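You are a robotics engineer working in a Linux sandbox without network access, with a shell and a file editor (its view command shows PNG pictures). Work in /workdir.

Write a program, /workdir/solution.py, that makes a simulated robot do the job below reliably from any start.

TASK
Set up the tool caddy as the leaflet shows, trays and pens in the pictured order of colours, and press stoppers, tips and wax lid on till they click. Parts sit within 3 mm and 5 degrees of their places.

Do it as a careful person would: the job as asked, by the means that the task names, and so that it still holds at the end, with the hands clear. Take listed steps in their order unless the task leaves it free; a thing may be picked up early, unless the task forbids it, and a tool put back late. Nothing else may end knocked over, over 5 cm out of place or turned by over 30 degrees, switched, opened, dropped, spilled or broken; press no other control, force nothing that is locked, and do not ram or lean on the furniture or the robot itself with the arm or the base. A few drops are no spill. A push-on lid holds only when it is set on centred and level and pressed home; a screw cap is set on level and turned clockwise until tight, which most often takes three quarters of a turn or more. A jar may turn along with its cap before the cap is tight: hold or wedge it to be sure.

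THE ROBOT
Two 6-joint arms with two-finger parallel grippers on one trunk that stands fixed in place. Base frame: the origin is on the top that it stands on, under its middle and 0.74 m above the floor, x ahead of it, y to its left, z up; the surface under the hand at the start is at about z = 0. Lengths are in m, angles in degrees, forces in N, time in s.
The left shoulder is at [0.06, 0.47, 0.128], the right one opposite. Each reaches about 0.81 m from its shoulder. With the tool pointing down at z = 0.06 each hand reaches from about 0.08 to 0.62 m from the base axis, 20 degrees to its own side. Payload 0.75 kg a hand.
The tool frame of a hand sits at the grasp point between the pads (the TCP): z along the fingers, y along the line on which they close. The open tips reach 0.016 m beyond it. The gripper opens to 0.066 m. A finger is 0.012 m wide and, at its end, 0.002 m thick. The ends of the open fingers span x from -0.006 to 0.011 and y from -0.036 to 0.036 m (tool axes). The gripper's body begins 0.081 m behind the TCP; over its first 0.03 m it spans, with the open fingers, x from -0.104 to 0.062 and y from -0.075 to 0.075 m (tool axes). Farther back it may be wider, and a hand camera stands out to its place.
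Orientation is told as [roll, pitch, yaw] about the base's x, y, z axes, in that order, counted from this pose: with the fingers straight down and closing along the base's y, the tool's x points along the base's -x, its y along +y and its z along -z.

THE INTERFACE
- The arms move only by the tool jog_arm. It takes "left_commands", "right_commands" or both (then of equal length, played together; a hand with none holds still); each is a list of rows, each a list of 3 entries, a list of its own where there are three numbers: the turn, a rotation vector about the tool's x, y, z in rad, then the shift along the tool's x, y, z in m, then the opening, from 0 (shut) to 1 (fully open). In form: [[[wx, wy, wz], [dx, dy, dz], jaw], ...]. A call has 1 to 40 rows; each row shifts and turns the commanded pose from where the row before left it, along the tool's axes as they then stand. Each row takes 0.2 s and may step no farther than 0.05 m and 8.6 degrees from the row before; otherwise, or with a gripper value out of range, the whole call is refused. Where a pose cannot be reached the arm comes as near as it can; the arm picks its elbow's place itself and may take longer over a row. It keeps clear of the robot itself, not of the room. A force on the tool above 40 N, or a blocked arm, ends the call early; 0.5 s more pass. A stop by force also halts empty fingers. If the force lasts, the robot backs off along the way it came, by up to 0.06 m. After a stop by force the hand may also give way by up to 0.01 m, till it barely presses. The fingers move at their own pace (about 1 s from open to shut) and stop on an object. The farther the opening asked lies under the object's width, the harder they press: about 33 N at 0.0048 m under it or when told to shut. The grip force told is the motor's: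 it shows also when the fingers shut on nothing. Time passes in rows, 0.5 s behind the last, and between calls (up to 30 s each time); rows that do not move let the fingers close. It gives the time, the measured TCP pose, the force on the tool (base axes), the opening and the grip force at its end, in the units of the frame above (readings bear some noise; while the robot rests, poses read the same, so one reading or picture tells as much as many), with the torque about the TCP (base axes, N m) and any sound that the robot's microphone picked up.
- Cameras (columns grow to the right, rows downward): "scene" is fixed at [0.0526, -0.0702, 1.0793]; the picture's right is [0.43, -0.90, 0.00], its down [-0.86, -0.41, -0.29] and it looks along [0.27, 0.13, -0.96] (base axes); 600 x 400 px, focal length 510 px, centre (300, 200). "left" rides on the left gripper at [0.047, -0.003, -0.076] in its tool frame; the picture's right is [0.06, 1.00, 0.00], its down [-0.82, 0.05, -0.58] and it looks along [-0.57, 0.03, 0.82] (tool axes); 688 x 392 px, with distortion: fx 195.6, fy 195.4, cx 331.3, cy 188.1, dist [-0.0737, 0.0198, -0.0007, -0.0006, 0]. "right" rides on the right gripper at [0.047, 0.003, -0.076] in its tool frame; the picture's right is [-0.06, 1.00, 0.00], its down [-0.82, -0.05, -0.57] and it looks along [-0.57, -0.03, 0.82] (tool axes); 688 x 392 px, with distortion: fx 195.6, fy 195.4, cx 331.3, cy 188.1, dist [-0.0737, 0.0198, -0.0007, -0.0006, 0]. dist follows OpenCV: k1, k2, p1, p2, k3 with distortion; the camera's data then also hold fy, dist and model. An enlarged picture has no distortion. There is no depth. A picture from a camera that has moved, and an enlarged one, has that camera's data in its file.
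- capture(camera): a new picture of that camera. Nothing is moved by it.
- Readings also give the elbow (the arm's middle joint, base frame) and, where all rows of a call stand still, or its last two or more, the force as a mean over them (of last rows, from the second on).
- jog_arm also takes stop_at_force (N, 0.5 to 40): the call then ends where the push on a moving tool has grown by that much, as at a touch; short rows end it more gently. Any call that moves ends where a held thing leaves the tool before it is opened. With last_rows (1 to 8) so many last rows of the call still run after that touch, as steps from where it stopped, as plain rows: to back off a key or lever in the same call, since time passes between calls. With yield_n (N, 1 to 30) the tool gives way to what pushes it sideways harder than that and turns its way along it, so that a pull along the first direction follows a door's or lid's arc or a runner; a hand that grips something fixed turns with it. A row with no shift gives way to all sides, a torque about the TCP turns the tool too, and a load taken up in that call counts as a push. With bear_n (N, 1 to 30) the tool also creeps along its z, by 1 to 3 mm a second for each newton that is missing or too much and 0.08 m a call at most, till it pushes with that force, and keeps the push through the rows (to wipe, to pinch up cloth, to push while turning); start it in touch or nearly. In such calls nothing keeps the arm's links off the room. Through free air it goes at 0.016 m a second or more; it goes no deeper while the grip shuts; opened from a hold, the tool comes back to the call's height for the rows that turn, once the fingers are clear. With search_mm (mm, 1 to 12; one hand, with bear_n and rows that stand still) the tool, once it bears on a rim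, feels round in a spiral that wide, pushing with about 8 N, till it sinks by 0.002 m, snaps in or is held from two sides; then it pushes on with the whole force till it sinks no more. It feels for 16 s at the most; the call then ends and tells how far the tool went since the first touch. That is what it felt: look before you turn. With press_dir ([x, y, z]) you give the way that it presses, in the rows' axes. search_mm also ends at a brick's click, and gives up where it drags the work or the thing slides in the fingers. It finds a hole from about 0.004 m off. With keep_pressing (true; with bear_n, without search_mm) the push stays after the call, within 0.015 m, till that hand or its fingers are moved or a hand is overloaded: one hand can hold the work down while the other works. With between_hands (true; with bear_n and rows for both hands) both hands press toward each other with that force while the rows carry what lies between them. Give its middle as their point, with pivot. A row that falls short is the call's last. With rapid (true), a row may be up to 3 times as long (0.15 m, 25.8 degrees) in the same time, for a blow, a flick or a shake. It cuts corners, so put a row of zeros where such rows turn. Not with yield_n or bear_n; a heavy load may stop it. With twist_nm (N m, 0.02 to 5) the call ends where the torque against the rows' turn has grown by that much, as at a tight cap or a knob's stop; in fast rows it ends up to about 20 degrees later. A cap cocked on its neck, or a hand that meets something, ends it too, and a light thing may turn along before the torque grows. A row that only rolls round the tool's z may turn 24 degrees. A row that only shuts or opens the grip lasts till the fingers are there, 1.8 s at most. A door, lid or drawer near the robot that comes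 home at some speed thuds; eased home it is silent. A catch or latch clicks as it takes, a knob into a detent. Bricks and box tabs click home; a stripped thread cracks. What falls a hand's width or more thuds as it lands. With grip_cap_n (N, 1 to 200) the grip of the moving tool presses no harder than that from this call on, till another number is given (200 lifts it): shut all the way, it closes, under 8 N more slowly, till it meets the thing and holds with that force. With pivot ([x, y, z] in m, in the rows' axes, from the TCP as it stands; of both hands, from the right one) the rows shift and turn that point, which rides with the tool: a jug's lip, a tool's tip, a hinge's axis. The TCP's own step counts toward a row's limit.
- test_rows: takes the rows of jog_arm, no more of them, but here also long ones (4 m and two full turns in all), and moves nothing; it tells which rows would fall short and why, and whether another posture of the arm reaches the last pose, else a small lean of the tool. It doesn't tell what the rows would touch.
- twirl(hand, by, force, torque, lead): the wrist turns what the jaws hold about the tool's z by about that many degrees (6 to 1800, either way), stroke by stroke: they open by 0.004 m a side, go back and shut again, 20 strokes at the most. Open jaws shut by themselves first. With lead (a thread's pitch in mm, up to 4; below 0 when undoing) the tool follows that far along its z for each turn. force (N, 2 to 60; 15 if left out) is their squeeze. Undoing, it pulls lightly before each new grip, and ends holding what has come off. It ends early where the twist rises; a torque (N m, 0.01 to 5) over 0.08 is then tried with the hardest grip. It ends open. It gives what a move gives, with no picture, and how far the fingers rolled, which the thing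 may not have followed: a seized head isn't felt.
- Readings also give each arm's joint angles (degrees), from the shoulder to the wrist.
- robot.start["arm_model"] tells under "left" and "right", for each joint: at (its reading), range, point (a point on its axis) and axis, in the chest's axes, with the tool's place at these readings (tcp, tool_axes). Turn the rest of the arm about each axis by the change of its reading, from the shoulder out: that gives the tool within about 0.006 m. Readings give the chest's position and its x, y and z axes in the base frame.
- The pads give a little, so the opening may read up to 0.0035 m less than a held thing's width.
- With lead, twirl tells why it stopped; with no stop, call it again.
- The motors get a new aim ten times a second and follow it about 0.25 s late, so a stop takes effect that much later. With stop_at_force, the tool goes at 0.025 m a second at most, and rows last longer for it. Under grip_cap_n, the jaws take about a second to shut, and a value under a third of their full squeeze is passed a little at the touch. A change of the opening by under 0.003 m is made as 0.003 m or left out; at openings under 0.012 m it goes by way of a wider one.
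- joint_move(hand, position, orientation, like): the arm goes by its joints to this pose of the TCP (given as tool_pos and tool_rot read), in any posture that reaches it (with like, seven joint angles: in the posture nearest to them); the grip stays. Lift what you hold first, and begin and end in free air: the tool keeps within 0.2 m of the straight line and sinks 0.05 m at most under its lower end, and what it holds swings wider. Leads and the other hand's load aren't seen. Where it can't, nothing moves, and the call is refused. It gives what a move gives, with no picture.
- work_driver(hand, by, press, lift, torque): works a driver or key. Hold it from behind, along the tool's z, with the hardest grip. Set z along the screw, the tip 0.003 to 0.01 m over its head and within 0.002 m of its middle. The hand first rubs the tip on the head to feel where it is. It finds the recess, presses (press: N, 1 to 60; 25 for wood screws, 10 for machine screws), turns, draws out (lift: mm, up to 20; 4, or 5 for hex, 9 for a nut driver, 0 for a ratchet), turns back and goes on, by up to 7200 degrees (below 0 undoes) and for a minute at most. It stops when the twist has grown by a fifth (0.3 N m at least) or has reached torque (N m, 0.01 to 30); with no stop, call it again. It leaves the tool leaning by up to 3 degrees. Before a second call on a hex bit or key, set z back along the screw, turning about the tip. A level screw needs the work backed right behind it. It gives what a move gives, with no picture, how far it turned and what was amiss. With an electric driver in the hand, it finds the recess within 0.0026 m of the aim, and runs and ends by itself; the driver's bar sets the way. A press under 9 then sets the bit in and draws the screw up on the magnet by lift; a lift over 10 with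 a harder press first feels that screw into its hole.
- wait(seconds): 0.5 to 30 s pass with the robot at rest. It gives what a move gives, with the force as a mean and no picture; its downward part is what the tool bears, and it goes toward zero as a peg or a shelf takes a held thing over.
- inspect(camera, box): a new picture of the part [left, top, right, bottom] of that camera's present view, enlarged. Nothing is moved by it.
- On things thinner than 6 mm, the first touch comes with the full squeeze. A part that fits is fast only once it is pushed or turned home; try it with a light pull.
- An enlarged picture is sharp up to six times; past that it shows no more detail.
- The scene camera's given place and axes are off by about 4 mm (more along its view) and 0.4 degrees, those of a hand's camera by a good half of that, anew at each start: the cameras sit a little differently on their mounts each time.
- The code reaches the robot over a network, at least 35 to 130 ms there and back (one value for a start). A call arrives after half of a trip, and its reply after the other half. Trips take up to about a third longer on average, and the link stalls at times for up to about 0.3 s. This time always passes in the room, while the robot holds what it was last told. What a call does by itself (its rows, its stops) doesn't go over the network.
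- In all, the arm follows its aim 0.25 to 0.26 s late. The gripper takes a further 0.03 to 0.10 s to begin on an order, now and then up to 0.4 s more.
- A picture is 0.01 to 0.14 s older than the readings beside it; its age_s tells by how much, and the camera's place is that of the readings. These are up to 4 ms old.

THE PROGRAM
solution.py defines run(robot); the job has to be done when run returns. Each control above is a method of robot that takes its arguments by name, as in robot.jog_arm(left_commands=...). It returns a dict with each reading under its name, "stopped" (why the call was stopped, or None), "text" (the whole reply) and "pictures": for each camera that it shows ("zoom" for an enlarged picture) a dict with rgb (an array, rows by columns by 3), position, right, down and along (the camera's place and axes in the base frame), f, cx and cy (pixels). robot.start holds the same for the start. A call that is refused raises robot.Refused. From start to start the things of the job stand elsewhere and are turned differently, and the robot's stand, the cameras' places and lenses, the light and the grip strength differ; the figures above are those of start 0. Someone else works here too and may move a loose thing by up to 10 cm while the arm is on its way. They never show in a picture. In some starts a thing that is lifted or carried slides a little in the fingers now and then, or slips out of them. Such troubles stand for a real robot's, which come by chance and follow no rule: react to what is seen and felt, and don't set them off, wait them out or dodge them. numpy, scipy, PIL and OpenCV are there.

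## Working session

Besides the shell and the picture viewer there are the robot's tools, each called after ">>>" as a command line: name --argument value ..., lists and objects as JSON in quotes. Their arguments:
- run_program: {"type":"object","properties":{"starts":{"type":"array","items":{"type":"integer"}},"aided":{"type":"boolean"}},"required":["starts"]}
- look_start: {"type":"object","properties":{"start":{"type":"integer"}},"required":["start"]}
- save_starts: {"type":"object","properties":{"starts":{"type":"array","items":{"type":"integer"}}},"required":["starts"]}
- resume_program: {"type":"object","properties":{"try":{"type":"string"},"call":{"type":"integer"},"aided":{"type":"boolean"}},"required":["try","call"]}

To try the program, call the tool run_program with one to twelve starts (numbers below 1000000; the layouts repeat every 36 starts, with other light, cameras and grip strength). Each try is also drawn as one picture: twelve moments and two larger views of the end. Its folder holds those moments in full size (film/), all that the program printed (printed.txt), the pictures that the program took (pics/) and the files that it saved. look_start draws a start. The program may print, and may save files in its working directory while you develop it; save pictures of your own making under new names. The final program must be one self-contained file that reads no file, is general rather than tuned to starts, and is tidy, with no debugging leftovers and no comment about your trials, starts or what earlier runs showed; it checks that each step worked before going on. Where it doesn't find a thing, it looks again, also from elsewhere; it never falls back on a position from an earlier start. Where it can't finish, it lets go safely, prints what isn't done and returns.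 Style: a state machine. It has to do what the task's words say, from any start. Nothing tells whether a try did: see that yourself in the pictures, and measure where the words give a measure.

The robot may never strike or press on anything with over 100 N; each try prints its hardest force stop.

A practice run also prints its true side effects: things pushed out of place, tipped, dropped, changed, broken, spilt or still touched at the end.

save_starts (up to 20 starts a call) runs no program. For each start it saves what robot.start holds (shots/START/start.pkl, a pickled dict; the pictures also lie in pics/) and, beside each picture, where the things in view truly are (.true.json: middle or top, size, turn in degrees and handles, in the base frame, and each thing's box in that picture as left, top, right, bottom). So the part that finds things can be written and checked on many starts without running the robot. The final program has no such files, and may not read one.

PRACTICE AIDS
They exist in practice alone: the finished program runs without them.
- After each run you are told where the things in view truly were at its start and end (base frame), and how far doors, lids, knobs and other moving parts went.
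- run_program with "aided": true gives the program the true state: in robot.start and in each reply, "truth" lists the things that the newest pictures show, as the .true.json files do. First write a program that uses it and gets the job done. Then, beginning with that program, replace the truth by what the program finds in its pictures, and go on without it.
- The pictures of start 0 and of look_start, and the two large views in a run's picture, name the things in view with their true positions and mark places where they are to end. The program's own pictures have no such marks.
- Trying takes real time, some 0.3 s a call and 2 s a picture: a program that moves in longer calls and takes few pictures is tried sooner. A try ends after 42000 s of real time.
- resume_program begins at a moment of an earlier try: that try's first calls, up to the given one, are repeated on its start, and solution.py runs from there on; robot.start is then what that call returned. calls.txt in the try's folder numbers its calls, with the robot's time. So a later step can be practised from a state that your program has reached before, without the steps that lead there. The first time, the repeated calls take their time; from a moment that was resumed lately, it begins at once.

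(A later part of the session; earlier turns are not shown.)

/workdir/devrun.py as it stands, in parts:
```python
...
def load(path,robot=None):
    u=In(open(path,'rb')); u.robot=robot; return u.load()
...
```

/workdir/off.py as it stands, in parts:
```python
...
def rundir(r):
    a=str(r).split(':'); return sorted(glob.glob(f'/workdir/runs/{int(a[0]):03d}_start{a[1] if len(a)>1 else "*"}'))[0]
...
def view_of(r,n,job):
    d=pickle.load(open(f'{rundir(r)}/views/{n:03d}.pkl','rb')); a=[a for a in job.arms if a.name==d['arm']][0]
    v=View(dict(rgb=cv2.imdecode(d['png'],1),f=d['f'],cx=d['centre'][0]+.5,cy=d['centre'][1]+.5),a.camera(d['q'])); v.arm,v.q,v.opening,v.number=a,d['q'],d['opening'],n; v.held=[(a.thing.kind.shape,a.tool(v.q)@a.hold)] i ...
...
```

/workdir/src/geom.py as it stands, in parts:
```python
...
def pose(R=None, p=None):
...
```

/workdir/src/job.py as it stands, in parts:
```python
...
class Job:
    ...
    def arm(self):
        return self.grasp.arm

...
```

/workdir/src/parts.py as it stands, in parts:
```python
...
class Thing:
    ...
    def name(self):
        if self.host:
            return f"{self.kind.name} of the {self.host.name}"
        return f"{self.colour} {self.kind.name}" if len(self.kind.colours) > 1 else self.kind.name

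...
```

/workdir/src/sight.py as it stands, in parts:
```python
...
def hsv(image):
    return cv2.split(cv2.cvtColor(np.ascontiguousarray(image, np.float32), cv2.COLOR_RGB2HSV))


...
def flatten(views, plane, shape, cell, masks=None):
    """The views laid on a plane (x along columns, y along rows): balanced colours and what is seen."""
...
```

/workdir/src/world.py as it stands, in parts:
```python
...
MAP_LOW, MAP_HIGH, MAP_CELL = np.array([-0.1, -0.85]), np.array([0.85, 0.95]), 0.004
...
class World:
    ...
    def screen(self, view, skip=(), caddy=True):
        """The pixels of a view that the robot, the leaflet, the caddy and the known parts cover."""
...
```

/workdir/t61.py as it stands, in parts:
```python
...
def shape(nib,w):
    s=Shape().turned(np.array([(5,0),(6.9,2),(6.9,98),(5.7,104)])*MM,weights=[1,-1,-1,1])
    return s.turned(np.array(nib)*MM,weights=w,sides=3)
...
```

```bash
cd /workdir && cat t67.py; cat off.py; sed -n 1,60p src/sight.py; grep -n "def flatten" -A28 src/*.py | head -60; ls runs | tail -8; ls runs/$(ls runs | tail -1) | head
```

```text
from off import *
import world as W
job=state('75:6428',421,'plan'); w=job.world; t=job.thing; P=Planner(w,t)
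def parts(g,T,spare):
    a=g.arm; q=a.solve(T@g.G)
    if q is None: return None
    H,need=hand_points(g.width+spare); _,j,F=a.chain.frames(q+a.zeros); Q=apply(a.stand@F,H)
    beside=sample(w.clutter,(Q[:,:2]-MAP_LOW)/MAP_CELL); cl=np.hypot(beside,np.maximum(Q[:,2]-CLUTTER_HEIGHT,0))-need
    low=Q[beside<0.008,2].min(initial=1)
    return np.array([(Q[:,2]-need).min(),(distances(Q,P.now[a])-need).min(),cl.min(),low,w.barred(apply(F,w.open_hand))])*1000
for c,g in P.reachable():
    T=t.T@g.G; print(round(c,2),g.arm.name,round(g.width*1000),'z',T[:3,2].round(2),'x',T[:3,0].round(1),'table/box/clutter/low/dome',parts(g,t.T,0.009).round(0),P.approach(g,t.T,0.009,P.now) is not None)
im=np.dstack([(w.clutter>0)*255]*3).astype(np.uint8); px=lambda p:tuple(((np.array(p[:2])-MAP_LOW)/MAP_CELL).astype(int).tolist())
cv2.circle(im,px(t.middle),3,(0,0,255),-1); cv2.circle(im,px(job.arms[1].chain.shoulder),30,(255,0,0),1)
cv2.imwrite('v/a.png',cv2.resize(im[:200].transpose(1,0,2)[::-1,::-1],None,fx=2,fy=2))
"""offline replay helpers"""
from devrun import *
from dev import sheet
def rundir(r):
    a=str(r).split(':'); return sorted(glob.glob(f'/workdir/runs/{int(a[0]):03d}_start{a[1] if len(a)>1 else "*"}'))[0]
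def state(r,call,name='*'): return load(sorted(glob.glob(f'{rundir(r)}/states/{call:04d}_{name}.pk*'))[0])[0]
def view_of(r,n,job):
    d=pickle.load(open(f'{rundir(r)}/views/{n:03d}.pkl','rb')); a=[a for a in job.arms if a.name==d['arm']][0]
    v=View(dict(rgb=cv2.imdecode(d['png'],1),f=d['f'],cx=d['centre'][0]+.5,cy=d['centre'][1]+.5),a.camera(d['q'])); v.arm,v.q,v.opening,v.number=a,d['q'],d['opening'],n; v.held=[(a.thing.kind.shape,a.tool(v.q)@a.hold)] if a.thing else []; return v
def scratch():
    import shutil; shutil.rmtree('/workdir/runs/000_start0',ignore_errors=True); os.makedirs('/workdir/runs/000_start0'); os.chdir('/workdir/runs/000_start0'); tracing.ON['print']=True; tracing.log=print
def pic_view(d,n,job,armname,opening=0.02):
    j=json.load(open(f'/workdir/runs/{d}/pics/{n:03d}_zoom.json')); j['rgb']=cv2.imread(f'/workdir/runs/{d}/pics/{n:03d}_zoom.png')[...,::-1]
    a=[a for a in job.arms if a.name==armname][0]; q=a.chain.solve(camera_of(j)@inv(a.drawn_mount))
    v=View(j,a.camera(q)); v.arm,v.q,v.opening,v.number,v.held=a,q,opening,n,[]; return v
from arm import *

# ------------------------------------------------------------------- seeing

# Hue (degrees), the spread allowed in it, and the least saturation, with the table taken as grey.
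COLOURS = {"pink": (-33, 15, 0.25), "wax": (-13, 13, 0.4), "red": (-1, 12, 0.5), "orange": (25, 11, 0.66),
           "wood": (28, 13, 0.3), "yellow": (53, 12, 0.5), "green": (130, 28, 0.3), "teal": (180, 22, 0.3),
           "blue": (227, 20, 0.35), "purple": (270, 22, 0.35)}


def ramp(x, middle, width):
    return np.clip(0.5 + (x - middle) / width, 0, 1)


def hsv(image):
    return cv2.split(cv2.cvtColor(np.ascontiguousarray(image, np.float32), cv2.COLOR_RGB2HSV))


def hue_gap(hue, colour):
    return np.abs((hue - COLOURS[colour][0] + 180) % 360 - 180)


def background(value, size):
    """The brightness with everything bright that is narrower than size pixels taken out."""
    shrink = max(1.0, size / 15)
    small = cv2.resize(value, None, fx=1 / shrink, fy=1 / shrink, interpolation=cv2.INTER_AREA)
    disc = cv2.getStructuringElement(cv2.MORPH_ELLIPSE, (int(size / shrink) | 1,) * 2)
    return cv2.resize(cv2.morphologyEx(small, cv2.MORPH_OPEN, disc), value.shape[::-1]) + 0.02


def likeness(image, colour):
    """How much each pixel of a balanced image looks like a colour, from 0 to 1."""
    hue, saturation, value = hsv(image)
    _, span, least = COLOURS[colour]
    return ramp(-hue_gap(hue, colour), -span, 6) * ramp(saturation, least, 0.1) * ramp(value, 0.16, 0.08)


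def colour_masks(image, colour, widths):
    """Masks of the pixels of a colour; white is what is brighter than its background over these widths.

    Shaded wood can be as saturated as orange, but it has less red over its green.
    """
    hue, saturation, value = hsv(image)
    if colour == "orange":
        return [(hue_gap(hue, colour) < 14) & (image[..., 0] - image[..., 1] > 0.13 + 0.26 * value)]
    if colour != "white":
        return [likeness(image, colour) > 0.5]
    lifts = [value / background(value, width) * (saturation < 0.24) * (value > 0.4) for width in widths]
    return [lift > least for lift in lifts for least in (1.14, 1.35)]


def table_grey(views):
    """The table's colour in one camera: the commonest in its views of the table."""
    pixels = np.vstack([v.rgb[::8, ::8].reshape(-1, 3) for v in views]).astype(np.float32) + 1
    pixels = pixels[pixels.sum(1) > 0.6 * np.median(pixels.sum(1))]
    cast = np.log(pixels[:, [0, 2]] / pixels[:, 1:2])
    middle = np.median(cast, 0)
    for radius in (0.2, 0.15, 0.1, 0.1, 0.07):
        near = np.linalg.norm(cast - middle, axis=1) < radius
        middle = cast[near].mean(0)
src/sight.py:81:def flatten(views, plane, shape, cell, masks=None):
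src/sight.py-82-    """The views laid on a plane (x along columns, y along rows): balanced colours and what is seen."""
src/sight.py-83-    columns, rows = (np.arange(n, dtype=np.float32) * cell for n in shape[::-1])
src/sight.py-84-    image, best = np.zeros(shape + (3,), np.float32), np.zeros(shape, np.float32)
src/sight.py-85-    for view, mask in zip(views, masks or [finger_mask(v) for v in views]):
src/sight.py-86-        M = inv(view.pose) @ plane
src/sight.py-87-        H = np.array([[view.f, 0, view.centre[0]], [0, view.f, view.centre[1]], [0, 0, 1]]) @ M[:3, [0, 1, 3]]
src/sight.py-88-        warp = lambda a, how: cv2.warpPerspective(a, H * [cell, cell, 1], shape[::-1], flags=how | cv2.WARP_INVERSE_MAP)
src/sight.py-89-        free = np.pad(1 - mask[1:-1, 1:-1], 1)
src/sight.py-90-        ex, ey, ez = inv(M)[:3, 3]
src/sight.py-91-        ahead = M[2, 0] * columns + M[2, 1] * rows[:, None] + M[2, 3] > 0.02
src/sight.py-92-        steep = ez ** 2 / ((columns - ex) ** 2 + (rows[:, None] - ey) ** 2 + ez ** 2)
src/sight.py-93-        steep = steep * ahead * warp(free, cv2.INTER_NEAREST)
src/sight.py-94-        better = steep > best
src/sight.py-95-        if better.any():
src/sight.py-96-            image[better], best[better] = warp(balanced(view), cv2.INTER_LINEAR)[better], steep[better]
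src/sight.py-97-    return image, best > 0.08
src/sight.py-98-
src/sight.py-99-
src/sight.py-100-def caddy_guess(views, low, high):
src/sight.py-101-    """The likeliest caddy-sized wooden rectangle that the views show between two corners: its score and pose."""
src/sight.py-102-    cell, size = 0.005, 76
src/sight.py-103-    plane = pose(None, [low[0] - size * cell / 2, low[1] - size * cell / 2, 0.018])
src/sight.py-104-    shape = tuple((np.subtract(high, low)[::-1] / cell).astype(int) + size)
src/sight.py-105-    image, seen = flatten(views, plane, shape, cell)
src/sight.py-106-    wood = (2 * likeness(image, "wood") - 1).astype(np.float32) * seen
src/sight.py-107-    x, y = np.meshgrid(*[(np.arange(size) - size / 2 + 0.5) * cell] * 2)
src/sight.py-108-    angles = np.arange(0, 180, 4) * RAD
src/sight.py-109-    scores = []
074_start6465
074_start6539
074_start6576
074_start6613
074_start6650
074_start6687
075_start6428
075_start6613
calls.txt
film
film.png
fits
moves.pkl
pics
printed.txt
solution.py
states
trace.txt
```

```bash
cd /workdir && cat runs/074_start6428/printed.txt; ls runs/074_start6428/film; python t67.py 2>&1 | tail -62; for d in runs/*_start*; do n=${d##*start}; if [ $((n % 36)) -eq 20 ]; then echo $d $(tail -1 $d/printed.txt 2>/dev/null | cut -c1-100); fi; done
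```

```text
stopper of the pink tray: it has moved
tip of the purple pen: no grasp takes it to its place
tip of the purple pen: no grasp takes it to its place
tip of the purple pen: no grasp takes it to its place
tip of the purple pen: no grasp takes it to its place
tip of the purple pen: no grasp takes it to its place
tip of the purple pen: no grasp takes it to its place
tip of the purple pen: no grasp takes it to its place
tip of the purple pen: no grasp takes it to its place
tip of the purple pen: no grasp takes it to its place
tip of the purple pen: no grasp takes it to its place
tip of the purple pen: no grasp takes it to its place
tip of the purple pen: no grasp takes it to its place
Not done: tip of the purple pen
00_0s.png
01_26s.png
02_73s.png
03_106s.png
04_191s.png
05_235s.png
06_330s.png
07_412s.png
08_565s.png
09_698s.png
10_922s.png
11_975s.png
0.0 right 14 z [ 0.  0. -1.] x [ 0.9  0.3 -0. ] table/box/clutter/low/dome [   5.   -4.    1. 1000.  -29.] False
0.0 right 14 z [ 0.  0. -1.] x [-0.9 -0.3  0. ] table/box/clutter/low/dome [   5.   50.    0. 1000.    2.] True
0.02 right 14 z [-0.12 -0.04 -0.99] x [ 0.9  0.3 -0.1] table/box/clutter/low/dome [  5.  12.  -0. 100. -12.] False
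0.02 right 14 z [-0.12 -0.04 -0.99] x [-0.9 -0.3  0.1] table/box/clutter/low/dome [   5.   53.    1. 1000.   16.] True
0.02 right 14 z [ 0.12  0.04 -0.99] x [0.9 0.3 0.1] table/box/clutter/low/dome [   5.  -23.    2. 1000.  -45.] False
0.02 right 14 z [ 0.12  0.04 -0.99] x [-0.9 -0.3 -0.1] table/box/clutter/low/dome [  5.  36.  -1. 104. -11.] False
0.07 right 14 z [ 0.24  0.09 -0.97] x [0.9 0.3 0.3] table/box/clutter/low/dome [   4.  -36.   10. 1000.  -61.] False
0.07 right 14 z [ 0.24  0.09 -0.97] x [-0.9 -0.3 -0.3] table/box/clutter/low/dome [   4.   23.    7. 1000.  -23.] False
0.07 right 14 z [-0.24 -0.09 -0.97] x [-0.9 -0.3  0.3] table/box/clutter/low/dome [   4.   51.    0. 1000.   31.] True
0.07 right 14 z [-0.24 -0.09 -0.97] x [ 0.9  0.3 -0.3] table/box/clutter/low/dome [  4.  29.  -1. 113.   6.] False
0.15 right 14 z [-0.36 -0.13 -0.92] x [-0.9 -0.3  0.4] table/box/clutter/low/dome [ 4. 49. -8. 83. 41.] False
0.17 right 14 z [-0.36 -0.13 -0.92] x [ 0.9  0.3 -0.4] table/box/clutter/low/dome [  4.  48.  -4. 108.  25.] False
0.17 right 14 z [ 0.36  0.13 -0.92] x [-0.9 -0.3 -0.4] table/box/clutter/low/dome [   4.    9.   12. 1000.  -33.] False
0.18 right 14 z [ 0.36  0.13 -0.92] x [0.9 0.3 0.4] table/box/clutter/low/dome [   4.  -36.   16. 1000.  -76.] False
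0.27 right 14 z [-0.47 -0.17 -0.87] x [-0.8 -0.3  0.5] table/box/clutter/low/dome [ 3. 42. -8. 74. 41.] False
0.31 right 14 z [-0.47 -0.17 -0.87] x [ 0.8  0.3 -0.5] table/box/clutter/low/dome [ 3. 45. -8. 78. 42.] False
0.35 right 14 z [ 0.47  0.17 -0.87] x [-0.8 -0.3 -0.5] table/box/clutter/low/dome [   3.  -14.   20. 1000.  -40.] False
0.38 right 14 z [ 0.47  0.17 -0.87] x [0.8 0.3 0.5] table/box/clutter/low/dome [   3.  -37.   26. 1000.  -81.] False
0.43 right 14 z [-0.57 -0.2  -0.79] x [-0.7 -0.3  0.6] table/box/clutter/low/dome [ 3. 37. -8. 65. 42.] False
0.48 right 14 z [-0.57 -0.2  -0.79] x [ 0.7  0.3 -0.6] table/box/clutter/low/dome [ 3. 38. -8. 69. 42.] False
0.6 right 26 z [-0. -0. -1.] x [-0.3  0.9  0. ] table/box/clutter/low/dome [  5.  33.  -1. 127. -14.] False
0.6 right 26 z [-0. -0. -1.] x [ 0.3 -0.9 -0. ] table/box/clutter/low/dome [   5.   31.   15. 1000.  -12.] False
0.62 right 14 z [-0.67 -0.23 -0.71] x [-0.7 -0.2  0.7] table/box/clutter/low/dome [ 2. 32. -8. 40. 42.] False
0.62 right 26 z [ 0.04 -0.12 -0.99] x [-0.3  0.9 -0.1] table/box/clutter/low/dome [  5.  28.  13. 141. -20.] False
0.62 right 26 z [-0.05  0.12 -0.99] x [-0.3  0.9  0.1] table/box/clutter/low/dome [ 5. 38. -8. 97. -7.] False
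0.62 right 26 z [-0.05  0.12 -0.99] x [ 0.3 -0.9 -0.1] table/box/clutter/low/dome [   5.   35.    1. 1000.   -5.] False
0.62 right 26 z [ 0.04 -0.12 -0.99] x [ 0.3 -0.9  0.1] table/box/clutter/low/dome [   5.   26.   28. 1000.  -19.] False
0.67 right 26 z [-0.09  0.24 -0.97] x [-0.3  0.9  0.3] table/box/clutter/low/dome [ 4. 42. -8. 91.  1.] False
0.67 right 26 z [-0.09  0.24 -0.97] x [ 0.3 -0.9 -0.3] table/box/clutter/low/dome [ 4. 39. -8. 81. -2.] False
0.67 right 26 z [ 0.08 -0.24 -0.97] x [-0.3  0.9 -0.3] table/box/clutter/low/dome [   4.   24.   25. 1000.  -25.] False
0.67 right 26 z [ 0.08 -0.24 -0.97] x [ 0.3 -0.9  0.3] table/box/clutter/low/dome [   4.   21.   38. 1000.  -23.] False
0.69 right 14 z [-0.67 -0.23 -0.71] x [ 0.7  0.2 -0.7] table/box/clutter/low/dome [ 2. 33. -8. 59. 42.] False
0.75 right 26 z [-0.13  0.36 -0.92] x [-0.3  0.9  0.4] table/box/clutter/low/dome [ 3. 46. -8. 76. 10.] False
0.75 right 26 z [-0.13  0.36 -0.92] x [ 0.3 -0.9 -0.4] table/box/clutter/low/dome [ 3. 44. -8. 70.  2.] False
0.75 right 26 z [ 0.12 -0.36 -0.92] x [-0.3  0.9 -0.4] table/box/clutter/low/dome [   3.   19.   39. 1000.  -28.] False
0.75 right 26 z [ 0.12 -0.36 -0.92] x [ 0.3 -0.9  0.4] table/box/clutter/low/dome [   3.   17.   45. 1000.  -26.] False
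0.84 right 14 z [-0.75 -0.26 -0.61] x [-0.6 -0.2  0.8] table/box/clutter/low/dome [-14.  30.  -8.  30.  42.] False
0.87 right 26 z [ 0.16 -0.47 -0.87] x [-0.3  0.8 -0.5] table/box/clutter/low/dome [   3.   15.   46. 1000.  -29.] False
0.87 right 26 z [-0.17  0.47 -0.87] x [-0.3  0.8  0.5] table/box/clutter/low/dome [ 3. 50. -8. 57. 17.] False
0.87 right 26 z [-0.17  0.47 -0.87] x [ 0.3 -0.8 -0.5] table/box/clutter/low/dome [ 3. 48. -8. 58.  7.] False
0.87 right 26 z [ 0.16 -0.47 -0.87] x [ 0.3 -0.8  0.5] table/box/clutter/low/dome [   3.   13.   52. 1000.  -27.] False
0.93 right 14 z [-0.75 -0.26 -0.61] x [ 0.6  0.2 -0.8] table/box/clutter/low/dome [ 2. 29. -8. 36. 42.] False
1.03 right 26 z [ 0.2  -0.57 -0.79] x [-0.3  0.7 -0.6] table/box/clutter/low/dome [   3.   11.   54. 1000.  -29.] False
1.03 right 26 z [ 0.2  -0.57 -0.79] x [ 0.3 -0.7  0.6] table/box/clutter/low/dome [   3.   -0.   59. 1000.  -27.] False
1.03 right 26 z [-0.2   0.57 -0.79] x [-0.3  0.7  0.6] table/box/clutter/low/dome [ 3. 55. -8. 36. 21.] False
1.03 right 26 z [-0.2   0.57 -0.79] x [ 0.3 -0.7 -0.6] table/box/clutter/low/dome [ 3. 52. -8. 46. 12.] False
1.1 right 14 z [-0.82 -0.29 -0.5 ] x [-0.5 -0.2  0.9] table/box/clutter/low/dome [-35.  27.  -8.  19.  43.] False
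1.2 right 14 z [-0.82 -0.29 -0.5 ] x [ 0.5  0.2 -0.9] table/box/clutter/low/dome [-4. 28. -8. 26. 43.] False
1.22 right 26 z [ 0.23 -0.67 -0.71] x [-0.2  0.7 -0.7] table/box/clutter/low/dome [   2.    6.   62. 1000.  -29.] False
1.22 right 26 z [ 0.23 -0.67 -0.71] x [ 0.2 -0.7  0.7] table/box/clutter/low/dome [   2.  -13.   63. 1000.  -28.] False
1.22 right 26 z [-0.24  0.67 -0.71] x [-0.2  0.7  0.7] table/box/clutter/low/dome [ 2. 55. -8. 15. 23.] False
1.26 right 26 z [-0.24  0.67 -0.71] x [ 0.2 -0.7 -0.7] table/box/clutter/low/dome [ 2. 56. -8. 32. 17.] False
1.44 right 26 z [ 0.26 -0.75 -0.61] x [-0.2  0.6 -0.8] table/box/clutter/low/dome [   2.   -4.   64. 1000.  -29.] False
1.44 right 26 z [ 0.26 -0.75 -0.61] x [ 0.2 -0.6  0.8] table/box/clutter/low/dome [ -15.  -15.   65. 1000.  -27.] False
1.44 right 26 z [-0.26  0.75 -0.61] x [-0.2  0.6  0.8] table/box/clutter/low/dome [-15.  56.  -8.  -6.  26.] False
1.55 right 26 z [-0.26  0.75 -0.61] x [ 0.2 -0.6 -0.8] table/box/clutter/low/dome [ 2. 56. -8. 18. 22.] False
1.7 right 26 z [-0.29  0.82 -0.5 ] x [-0.2  0.5  0.9] table/box/clutter/low/dome [-35.  56.  -8. -27.  27.] False
1.7 right 26 z [ 0.29 -0.82 -0.5 ] x [ 0.2 -0.5  0.9] table/box/clutter/low/dome [ -35.  -15.   66. 1000.  -26.] False
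1.7 right 26 z [ 0.29 -0.82 -0.5 ] x [-0.2  0.5 -0.9] table/box/clutter/low/dome [  -4.  -14.   65. 1000.  -29.] False
runs/031_start20 The caddy is set up.
runs/045_start2324 The caddy is set up.
runs/059_start3764 The caddy is set up.
runs/071_start5096 The caddy is set up.
runs/074_start6428 Not done: tip of the purple pen
runs/075_start6428 The caddy is set up.
```

```bash
cd /workdir && ls runs/075_start6428/ runs/075_start6428/film; ls runs/075_start6428/pics | head -30; ls runs/075_start6428/views 2>/dev/null | head -3; python - <<'E'
import cv2,numpy as np
a=cv2.imread('/workdir/v/a.png'); print(a.shape)
b=cv2.imread('/workdir/runs/074_start6428/film/11_975s.png'); print(b.shape)
h=max(a.shape[0],b.shape[0]); pad=lambda i:cv2.copyMakeBorder(i,0,h-i.shape[0],0,0,0)
cv2.imwrite('/workdir/v/b.png',np.hstack([pad(a),pad(b)]))
E
sed -n 1,140p src/look.py
```

```text
runs/075_start6428/:
calls.txt
film
film.png
fits
moves.pkl
pics
printed.txt
solution.py
states
trace.txt
views

runs/075_start6428/film:
00_0s.png
01_27s.png
02_73s.png
03_109s.png
04_205s.png
05_255s.png
06_353s.png
07_441s.png
08_615s.png
09_768s.png
10_994s.png
11_1066s.png
000_left.json
000_left.png
000_right.json
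000_right.png
000_scene.json
000_scene.png
005_zoom.json
005_zoom.png
006_zoom.json
006_zoom.png
007_zoom.json
007_zoom.png
009_zoom.json
009_zoom.png
010_zoom.json
010_zoom.png
011_zoom.json
011_zoom.png
013_zoom.json
013_zoom.png
014_zoom.json
014_zoom.png
015_zoom.json
015_zoom.png
018_zoom.json
018_zoom.png
019_zoom.json
019_zoom.png
020_zoom.json
020_zoom.png
001.pkl
002.pkl
003.pkl
(474, 400, 3)
(400, 640, 3)
from plan import *

# ------------------------------------------------------------ looking about

SWEEP = [(0.2, 0.06), (0.27, 0.25), (0.38, 0.43), (0.45, 0.61)]
LANES = [(0.33, -0.25), (0.52, -0.42), (0.17, -0.12), (0.42, -0.33)]
FAIR_FIT, GOOD_FIT = 0.52, 0.62
GOOD_MERIT, SURE_MERIT = 1.55, 1.87


class Lookout:
    """Takes the hand cameras where they can see, and keeps the world up to date."""

    def __init__(self, world):
        self.world, self.arms = world, world.arms
        self.calibration = Calibration(self.arms)
        self.sweeps, self.refuted = 0, []

    def sweep(self):
        """Pictures of the whole table from high above; each sweep stands a little elsewhere."""
        views, lanes = [], LANES[self.sweeps % len(LANES)]
        self.sweeps += 1
        for arm, y in zip(self.arms, np.add(lanes, self.world.middle)):
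            for eye, target in SWEEP:
                q = arm.solve(arm.aimed([eye, y, 0.39], [target, y, 0], X))
                if self.world.reach(arm, q, None if arm.thing else FULL_OPENING):
                    views += [arm.zoom([left, 0, left + 260, 148]) for left in (20, 214, 408)]
            if arm.grey is None:
                arm.grey = table_grey([v for v in views if v.arm is arm])
        return views

    def watch(self, target, distance, tilts, skip=(), facing=None, used=None, arms=None):
        """Takes a camera to where it sees the target, and gives that arm.

        It prefers a short way, a view against facing, and one unlike those in used, to which it is added.
        """
        options = []
        for arm in arms or [a for a in self.arms if a.thing] or self.arms:
            found, roomy = self.world.vantages(arm, target, distance, tilts, skip, 0.07)
            for q, way in found:
                cost = np.abs(q - arm.q) @ [0.4, 0.3, 0.3, 0.1, 0.1, 0.06] + 0.3 * strain(arm, arm.tool(q))
                cost += sum(max(0, way @ other - 0.9) * 20 for other in used or ())
                options.append((cost if facing is None else cost - 4 * way @ facing, arm, q, way, roomy))
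        for _, arm, q, way, roomy in sorted(options, key=lambda o: o[0]):
            if roomy(q) and self.world.reach(arm, q):
                if used is not None:
                    used.append(way)
                return arm
        raise Setback("no camera can get a view there")

    # The caddy

    def rough_caddies(self, views):
        """Where each arm's views of a sweep show the caddy, the surest first."""
        found = [caddy_guess([v for v in views if v.arm is arm], (0.05, -0.5), (0.65, 0.6)) for arm in self.arms]
        found = [T for score, T in sorted(found, key=lambda f: -f[0]) if score > 0.45]
        if not found:
            raise Setback("the caddy is not in sight")
        return found

    def calibrate(self, arm, distances, lowest, count):
        """Looks at the caddy from postures that differ as much as they can, and learns the arm's errors."""
        world, calibration = self.world, self.calibration
        options = []
        for distance in distances:
            found, roomy = world.vantages(arm, apply(world.caddy, [0, 0, 0.04]), distance, (0, 15, 30, 45), (), lowest)
            options += [q for q, _ in found]
        known = [q for a, q, *_ in calibration.sightings if a is arm]
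        chosen = []
        while options and len(chosen) < count:
            apart = (np.array(options)[:, None] - (known + chosen or [arm.q])) * [2, 2, 1, 1, 1, 0.5]
            q = options.pop(int(np.argmax(np.linalg.norm(apart, axis=2).min(1))))
            if roomy(q):
                chosen.append(q)
        for q in sorted(chosen, key=lambda q: q[5] * (1 if arm.q[5] < 0 else -1)):
            if not world.reach(arm, q):
                continue
            view = arm.look(apply(world.caddy, CADDY.corners * [1.25, 1.35, 1]))
            mask = cover(view, [block_corners(b) for b in world.fixtures()[-1:]]) | finger_mask(view)
            fit = fit_caddy(view, CADDY.group, world.caddy, 0.02, mask) if calibration.places else Fit(world.caddy)
            if fit.score < 0.8:
                fit = best_fit([fit, seek_caddy(view, CADDY.group, world.caddy, mask)])
            trace_fit("calibrate", view, fit, world.caddy)
            if fit.score > 0.75:
                if not calibration.places or calibration.moved(view, fit):
                    calibration.begin(fit.T)
                calibration.add(view, fit)
                world.caddy = calibration.caddy

    def calibrated(self, least):
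        return all(sum(s[0] is arm for s in self.calibration.sightings) >= least for arm in self.arms)

    def caddy_in(self, view, doubt, others=()):
        """Takes the caddy's pose from a close view, as the arm's present posture has it; tells whether it is there."""
        world = self.world
        guess, blockers = Calibration.standing(world.caddy), view.held + list(others)
        prior = spread([doubt, doubt, 0.0008], [0.25, 0.25, doubt * 500])
        fit = fit_pose([view], world.assembly(), guess, prior, doubt + 0.002, blockers, [finger_mask(view)])
        trace_fit("caddy", view, fit, world.caddy)
        if fit.score > GOOD_FIT:
            world.put_caddy(fit.T)
        return fit.score > GOOD_FIT

    def find_caddy(self):
        """Looks for the caddy round where it last stood."""
        world, used = self.world, []
        for distance in (0.34, 0.4, 0.28):
            arm = self.watch(apply(world.caddy, [0, 0, 0.04]), distance, (0, 15, 30), world.things, used=used)
            view = arm.look(world.caddy[:3, 3] + level(circle(0.24, count=8), 0))
            mask = finger_mask(view) | cover(view, [apply(T, shape.vertices) for shape, T in view.held], 4)
            fit = fit_caddy(view, world.assembly(), world.caddy, 0.012, mask)
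            if fit.score < 0.8:
                fit = best_fit([fit, seek_caddy(view, world.assembly(), world.caddy, mask)])
            trace_fit("find caddy", view, fit, world.caddy)
            if fit.score > GOOD_FIT:
                world.put_caddy(Calibration.standing(fit.T))
                return
        raise Setback("the caddy is not in sight")

    # The leaflet

    def find_leaflet(self, views):
        """Finds the leaflet, and the wall behind it, in the views of a sweep."""
        world = self.world
        for view in views:
            view.pose = view.arm.camera(view.q)
        T, score = find_leaflet([v for v in views if v.pose[0, 3] > 0.3])
        trace("leaflet", score, T[:3, 3] * 1000)
        if score < 0.4:
            raise Setback("the leaflet is not in sight")
        world.leaflet = T
        behind = apply(T, SHEET[1] * Y)[0]
        world.wall = find_wall(views, [world.screen(v) for v in views], behind, world.middle) or behind + 0.03

    def read_orders(self):
        """The colours of the trays and of the pens as the leaflet shows them, from left to right."""
        leaflet, used = self.world.leaflet, []
        row = apply(leaflet, on_sheet([(40, 200), (385, 200), (385, 297), (40, 297)]))
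        best = {TRAY: (None, 0.0), PEN: (None, 0.0)}
        for _ in range(5):
```

View /workdir/v/b.png

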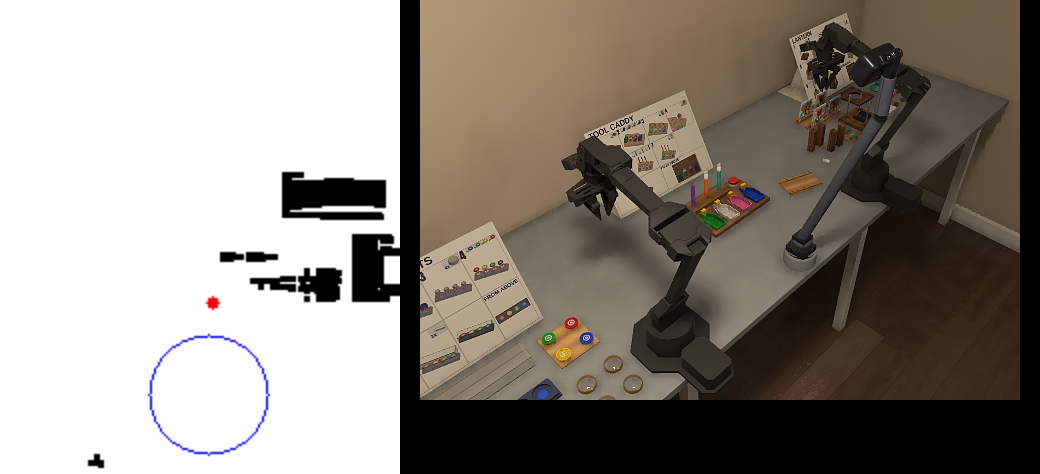

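```bash
cd /workdir && cat > t68.py <<'E'
from off import *
import sys
r=sys.argv[1]
job=load(sorted(glob.glob(f'{rundir(r)}/states/*_plan.pk*'))[0])[0]; w=job.world
views=[view_of(r,n,job) for n in range(1,25)]
print([(v.arm.name[0],v.pose[:3,3].round(2).tolist()) for v in views[::3]], views[0].rgb.shape)
shape = tuple(((MAP_HIGH - MAP_LOW) / MAP_CELL).astype(int)[::-1])
masks=[cv2.dilate(w.screen(v),np.ones((19,19),np.uint8)) for v in views]
out=[]
for z in (0,0.03,0.06,0.08,0.1,0.12):
    full=np.ones(shape,bool); anyseen=np.zeros(shape,bool)
    for v,m in zip(views,masks):
        image,seen=flatten([v],pose(None,np.r_[MAP_LOW,z]),shape,MAP_CELL,[m])
        _,s,val=hsv(image); there=cv2.dilate(((s>0.33)&(val>0.1)).astype(np.uint8),np.ones((3,3),np.uint8))>0
        full&=there|~seen; anyseen|=seen
    im=np.dstack([255-255*(full&anyseen)]*3).astype(np.uint8); im[~anyseen]=(200,220,200); im[(w.clutter==0)&~full]=(200,200,255)
    im=np.ascontiguousarray(im[:130].transpose(1,0,2)[::-1,::-1]); im=cv2.resize(im,None,fx=2,fy=2,interpolation=0); cv2.putText(im,str(z),(5,20),0,0.6,(0,0,255),2); out.append(im)
cv2.imwrite('v/a.png',np.hstack(out))
cv2.imwrite('v/b.png',np.vstack([np.hstack([cv2.resize(views[k].rgb[...,::-1],(688,392)) for k in ks]) for ks in ((14,17),(20,23))]))
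E
python t68.py 75:6428
```

```text
[('l', [0.2, 0.33, 0.39]), ('l', [0.27, 0.33, 0.38]), ('l', [0.38, 0.33, 0.38]), ('l', [0.45, 0.33, 0.38]), ('r', [0.2, -0.26, 0.39]), ('r', [0.27, -0.26, 0.39]), ('r', [0.38, -0.26, 0.39]), ('r', [0.45, -0.26, 0.39])] (389, 688, 3)
```

View /workdir/v/a.png

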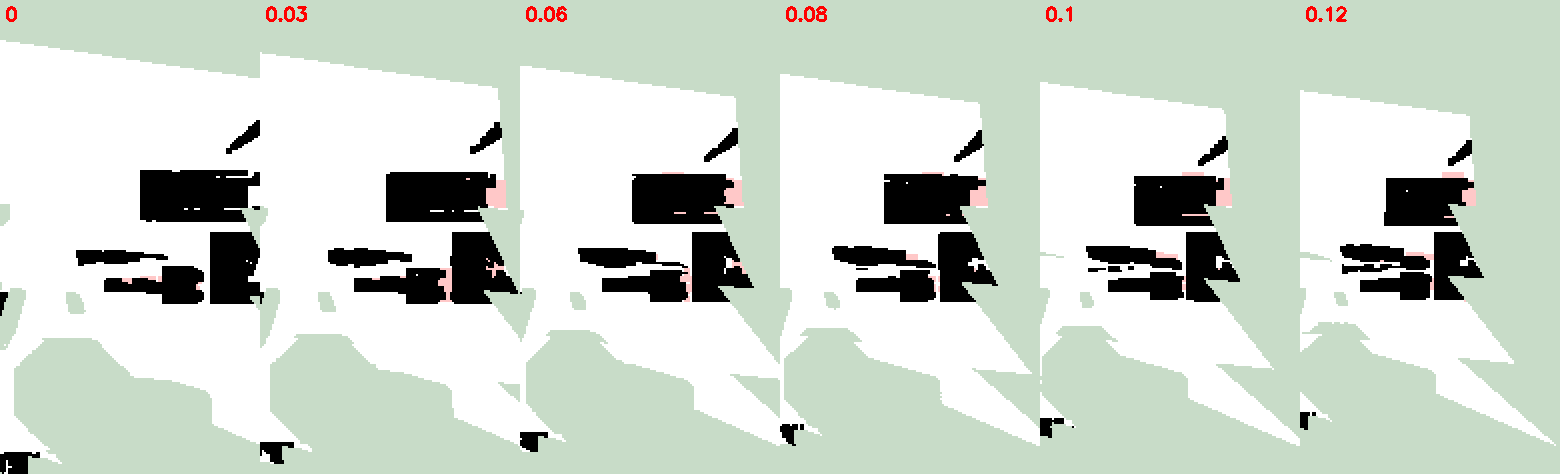

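View /workdir/v/b.png

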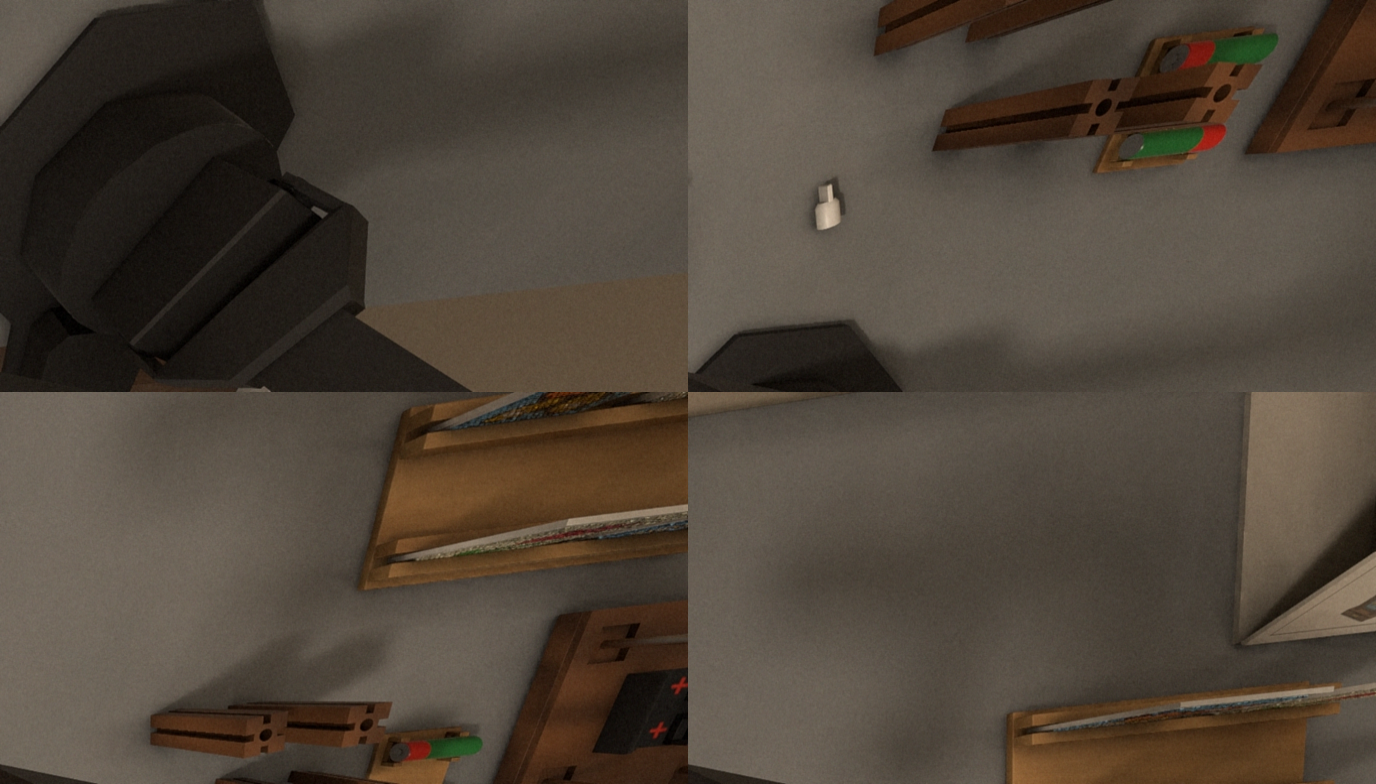

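```bash
cd /workdir && cat > t69.py <<'E'
from off import *
r='75:6428'
job=load(sorted(glob.glob(f'{rundir(r)}/states/*_plan.pk*'))[0])[0]; w=job.world
def ray(v,p): return v.pose[:3,:3]@np.r_[(np.array(p)*[1,389/392]-v.centre)/v.f,1]
for n,foot,top in ((17,(246,150),(394,136)),(20,(152,350),(248,364))):
    v=view_of(r,n,job); e=v.pose[:3,3]; a=ray(v,foot); f=e-a*e[2]/a[2]; b=ray(v,top)
    s=(f-e)[:2]@b[:2]/(b[:2]@b[:2]); print(f.round(3),(e+s*b).round(3))
E
python t69.py; grep -n "HAND_BOXES" -A4 src/*.py | head -30; cat src/arm.py | sed -n 1,120p
```

```text
[ 0.299 -0.222  0.   ] [ 0.26  -0.24   0.515]
[ 0.359 -0.116  0.   ] [ 0.313 -0.141 -0.297]
src/parts.py:200:HAND_BOXES = np.array([[(-25, -78, -104), (25, 78, -80)], [(25, -14, -104), (61, 14, -78)],
src/parts.py-201-                       [(-47, -35, -200), (27, 35, -104)], [(-106, -27, -148), (-47, 27, -106)]]) * MM
src/parts.py-202-
src/parts.py-203-
src/parts.py-204-def finger_shapes(opening):
--
src/world.py:33:HAND_BODY = np.vstack([box_points(low, high, 0.02) for low, high in HAND_BOXES])
src/world.py-34-
src/world.py-35-
src/world.py-36-def hand_points(opening):
src/world.py-37-    """Points over the hand in its own frame, and the room that each one needs."""
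--
src/world.py:89:                 block(tool, [-0.03, -0.06, -0.08], [0.03, 0.06, 0.016])] + [block(tool, *b) for b in HAND_BOXES])
src/world.py-90-
src/world.py-91-    def caddy_blocks(self):
src/world.py-92-        if self.caddy is None:
src/world.py-93-            return []
from parts import *

# ---------------------------------------------------------------- the arms

FULL_OPENING = 0.066
RESERVE = 4 * RAD


class Setback(Exception):
    """A step did not work; the job looks again and goes on from there."""


class Arm:
    """One arm with its hand camera: calibrated kinematics and moves that allow for friction."""

    # Prior spreads: the stand's shift and turn, the joints' zeros, the camera's shift and turn.
    SPREAD = np.r_[0.006, 0.006, 0.002, np.array([0.3, 0.3, 0.3, 1.5, 0.4, 0.5, 2.5, 2.5, 2.5]) * RAD,
                   [0.003] * 3, [0.25 * RAD] * 3]
    STIFFNESS = np.array([200.0, 280.0, 330.0, 70.0, 95.0, 30.0])

    def __init__(self, robot, name):
        start = robot.start
        self.robot, self.name = robot, name
        self.chain = Chain(start["arm_model"][name], start["chest position"])
        self.clicks, self.push, self.astray = 0, 0.0, False
        self.note(start)
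        self.aim, self.bias, self.jaw = self.q.copy(), np.zeros(6), 1.0
        self.optics = {k: v for k, v in start["pictures"][name].items() if k != "rgb"}
        self.size = np.array(start["pictures"][name]["rgb"].shape[1::-1])
        self.drawn_mount = inv(self.chain.forward(self.q)) @ camera_of(self.optics)
        self.calibrate(np.zeros(len(self.SPREAD)))
        self.grey = self.thing = self.hold = self.goal = None
        self.parking = self.solve(pose(TOOL_DOWN, [0.3, self.chain.shoulder[1], 0.3]))

    # Kinematics

    def calibrate(self, errors):
        self.errors = errors
        shoulder = pose(None, self.chain.shoulder)
        self.stand = nudged(shoulder, errors[:6]) @ inv(shoulder)
        self.zeros = errors[6:12]
        self.mount = nudged(self.drawn_mount, errors[12:])

    def tool(self, q=None):
        """The true pose of the tool at these joint readings."""
        return self.stand @ self.chain.forward((self.q if q is None else q) + self.zeros)

    def camera(self, q=None):
        return self.tool(q) @ self.mount

    def solve(self, T, reserve=RESERVE):
        """Joint readings for a true tool pose; None within reserve of a joint's end or of a singular posture."""
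        q = self.chain.solve(inv(self.stand) @ T)
        if q is None:
            return None
        q = q - self.zeros
        left = min(self.chain.margin(q) - 2 * RAD, q[2] - 24 * RAD, q[4] - 8 * RAD, 146 * RAD - abs(q[3]))
        return q if left > reserve else None

    def line(self, start, goal, step=0.01, rows=1):
        """Joint readings along a straight move of the tool; None if it leaves the reach."""
        distance, angle = gap(start, goal)
        count = max(rows, math.ceil(distance / step), math.ceil(angle / (3 * RAD)))
        path = [self.solve(blend(start, goal, (k + 1) / count), 0) for k in range(count)]
        if any(q is None for q in path) or np.abs(np.diff(path, axis=0)).max(initial=0) > 0.6:
            return None
        return path

    # Friction

    def play(self, q):
        """Where each joint rests against its aim under gravity, and half its dead band."""
        axes, points, T = self.chain.frames(q)
        torque = np.zeros(6)
        for weight, at, last in ((7.8, 0.3 * points[1] + 0.7 * points[2], 2),
                                 (7.4, (points[2] + points[3]) / 2, 3),
                                 (8.3, apply(T, [-0.018, 0, -0.115]), 6)):
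            torque[:last] -= weight * np.cross(axes, at - points)[:last, 2]
        sag = np.array([0, 0.22, 0.4, -0.05, -0.04, 0]) + np.array([0, 0.153, 0, 0.6, 0.6, 0.5]) * torque
        band = np.array([0.13, 0.5 + 0.08 * abs(torque[1]), 0.42, 0.15, 0.22, 0.14])
        return sag * RAD, band * RAD

    def lead(self):
        """How far each aim lies ahead of its joint."""
        return self.aim - self.q + self.play(self.q)[0] - self.bias

    # Commands

    def fuse(self, reading):
        """The joint angles that agree best with their own readings and with a reading of the tool."""
        T = self.chain.forward(self.joints)
        miss = np.r_[reading[:3, 3] - T[:3, 3], rotvec(reading[:3, :3] @ T[:3, :3].T)]
        J = self.chain.jacobian(self.joints)
        noise = spread(0.00012, 0.12)
        return self.joints + np.linalg.solve(J.T @ noise @ J + np.eye(6) / (0.04 * RAD) ** 2, J.T @ noise @ miss)

    def listen(self, reply):
        self.clicks += any(line.startswith("heard") and ("click" in line or "snap" in line)
                           for line in reply.get("text", "").splitlines())

    def note(self, reply):
        self.listen(reply)
        self.joints = np.array(reply[self.name + "_joint angles"])[Chain.USED] * RAD
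        self.q = self.fuse(pose(from_rpy(reply[self.name + "_tool_rot"]), reply[self.name + "_tool_pos"]))
        self.width = reply[self.name + "_grip_width"]
        self.force = np.array(reply.get(self.name + "_mean force") or reply[self.name + "_wrist_force"])
        self.reply = reply

    def reset(self, q):
        """Goes to q by the joints, after which the arm's aim is known again."""
        T = self.chain.forward(q)
        self.note(self.robot.joint_move(hand=self.name, position=T[:3, 3].tolist(), orientation=to_rpy(T),
                                        like=np.insert(q / RAD, 2, 0.0).tolist()))
        self.aim, self.bias, self.push, self.astray = q.copy(), np.zeros(6), 0.0, False
        self.goal = self.tool(q)

    def regain(self):
        """After a call that was cut short: lifts the tool clear and makes the arm's aim known again."""
        self.aim, self.push, self.astray = self.q.copy(), 0.0, False
        tool = self.tool()
```

```bash
cd /workdir && sed -i 's/((17,(246/((18,(246/; s/(20,(152/(21,(152/' t69.py && python t69.py
```

```text
[ 0.266 -0.546  0.   ] [ 0.265 -0.546  0.098]
[ 0.32  -0.493  0.   ] [ 0.32  -0.493  0.093]
```

```bash
cd /workdir && cat replay.py | head -40; cat runs/075_start6428/printed.txt | head; ls runs/074_start6428; head -c 1500 runs/074_start6428/calls.txt; echo; tail -30 runs/074_start6428/calls.txt | cut -c1-200; ls runs/074_start6428/pics | wc -l; cat runs/074_start6428/pics/005_zoom.json
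```

```text
"""dev: load survey logs"""
from dev import *
from arm import *
from parts import *
class Fake: pass
def load_log(path):
    L=pickle.load(open(path,'rb')); r=Fake(); r.start=L['start']
    arms={n:Arm(r,n) for n in ('left','right')}
    views=[]
    for d in L['views']:
        a=arms[d['h']]; v=View(d['pic'],a.camera(d['q'])); v.arm,v.q,v.opening,v.tag=a,d['q'],d['opening'],d['tag']; views.append(v)
    return L,arms,views
def refresh(views):
    for v in views: v.pose=v.arm.camera(v.q)
The caddy is set up.
calls.txt
film
film.png
pics
printed.txt
solution.py
1 1.8 s joint_move
2 3.5 s joint_move
3 9.3 s jog_arm
4 9.4 s inspect
5 9.5 s inspect
6 9.5 s inspect
7 11.1 s jog_arm
8 11.2 s inspect
9 11.2 s inspect
10 11.3 s inspect
11 12.9 s jog_arm
12 12.9 s inspect
13 13.0 s inspect
14 13.1 s inspect
15 14.6 s jog_arm
16 14.7 s inspect
17 14.8 s inspect
18 14.8 s inspect
19 20.7 s jog_arm
20 26.4 s jog_arm
21 26.5 s inspect
22 26.6 s inspect
23 26.6 s inspect
24 28.2 s jog_arm
25 28.3 s inspect
26 28.3 s inspect
27 28.4 s inspect
28 30.0 s jog_arm
29 30.0 s inspect
30 30.1 s inspect
31 30.2 s inspect
32 31.6 s jog_arm
33 31.6 s inspect
34 31.7 s inspect
35 31.7 s inspect
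36 34.5 s jog_arm
37 34.5 s inspect
38 39.8 s jog_arm
39 39.8 s inspect
40 43.7 s jog_arm
41 43.8 s inspect
42 47.7 s jog_arm
43 47.8 s inspect
44 51.6 s jog_arm
45 55.5 s jog_arm
46 55.6 s inspect
47 59.5 s jog_arm
48 59.5 s inspect
49 64.2 s jog_arm
50 64.3 s inspect
51 67.0 s jog_arm
52 67.1 s inspect
53 72.6 s jog_arm
54 72.7 s inspect
55 75.2 s jog_arm
56 75.2 s inspect
57 83.6 s jog_arm
58 83.7 s inspect
59 87.9 s jog_arm
60 88.0 s inspect
61 93.0 s jog_arm
62 99.8 s jog_arm
63 99.8 s inspect
64 106.0 s jog_arm
65 106.0 s inspect
66 111.3 s jog_arm
67 111.4 s inspect
68 114.1 s jog_arm
69 114.1 s inspect
70 119.6 s jog_arm
71 119.6 s inspect
72 124.0 s jog_arm
73 124.0 s inspect
74 157.0 s jog_arm
75 157.0 s inspect
76 163.1 s jog_arm
77 171.1 s jog_arm
78 171.2 s inspect
79 172.5 s jog_arm
80 173.6 s jog_arm
81 175.0 s jog_arm
82 176.3 s jog_arm
83 177.7 s jog
572 924.7 s jog_arm
573 926.0 s jog_arm
574 927.4 s jog_arm
575 928.8 s jog_arm
576 930.1 s jog_arm
577 931.7 s jog_arm
578 933.3 s jog_arm
579 934.8 s jog_arm
580 935.8 s jog_arm
581 936.8 s jog_arm
582 938.3 s jog_arm
583 941.0 s jog_arm
584 941.0 s inspect
585 944.2 s jog_arm
586 944.3 s inspect
587 948.0 s jog_arm
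588 948.0 s inspect
589 951.8 s jog_arm
590 951.8 s inspect
591 955.2 s jog_arm
592 955.2 s inspect
593 958.6 s jog_arm
594 958.6 s inspect
595 961.6 s jog_arm
596 961.7 s inspect
597 964.9 s jog_arm
598 964.9 s inspect
599 970.7 s jog_arm
600 970.8 s inspect
601 975.2 s jog_arm
374
{"position": [0.2001, 0.3316, 0.3908], "right": [0.0052, -1.0, -0.0012], "down": [-0.6859, -0.0045, 0.7276], "along": [-0.7276, -0.003, -0.6859], "f": 472.8, "cx": 801.1, "cy": 486.2, "age_s": 0.038}
```

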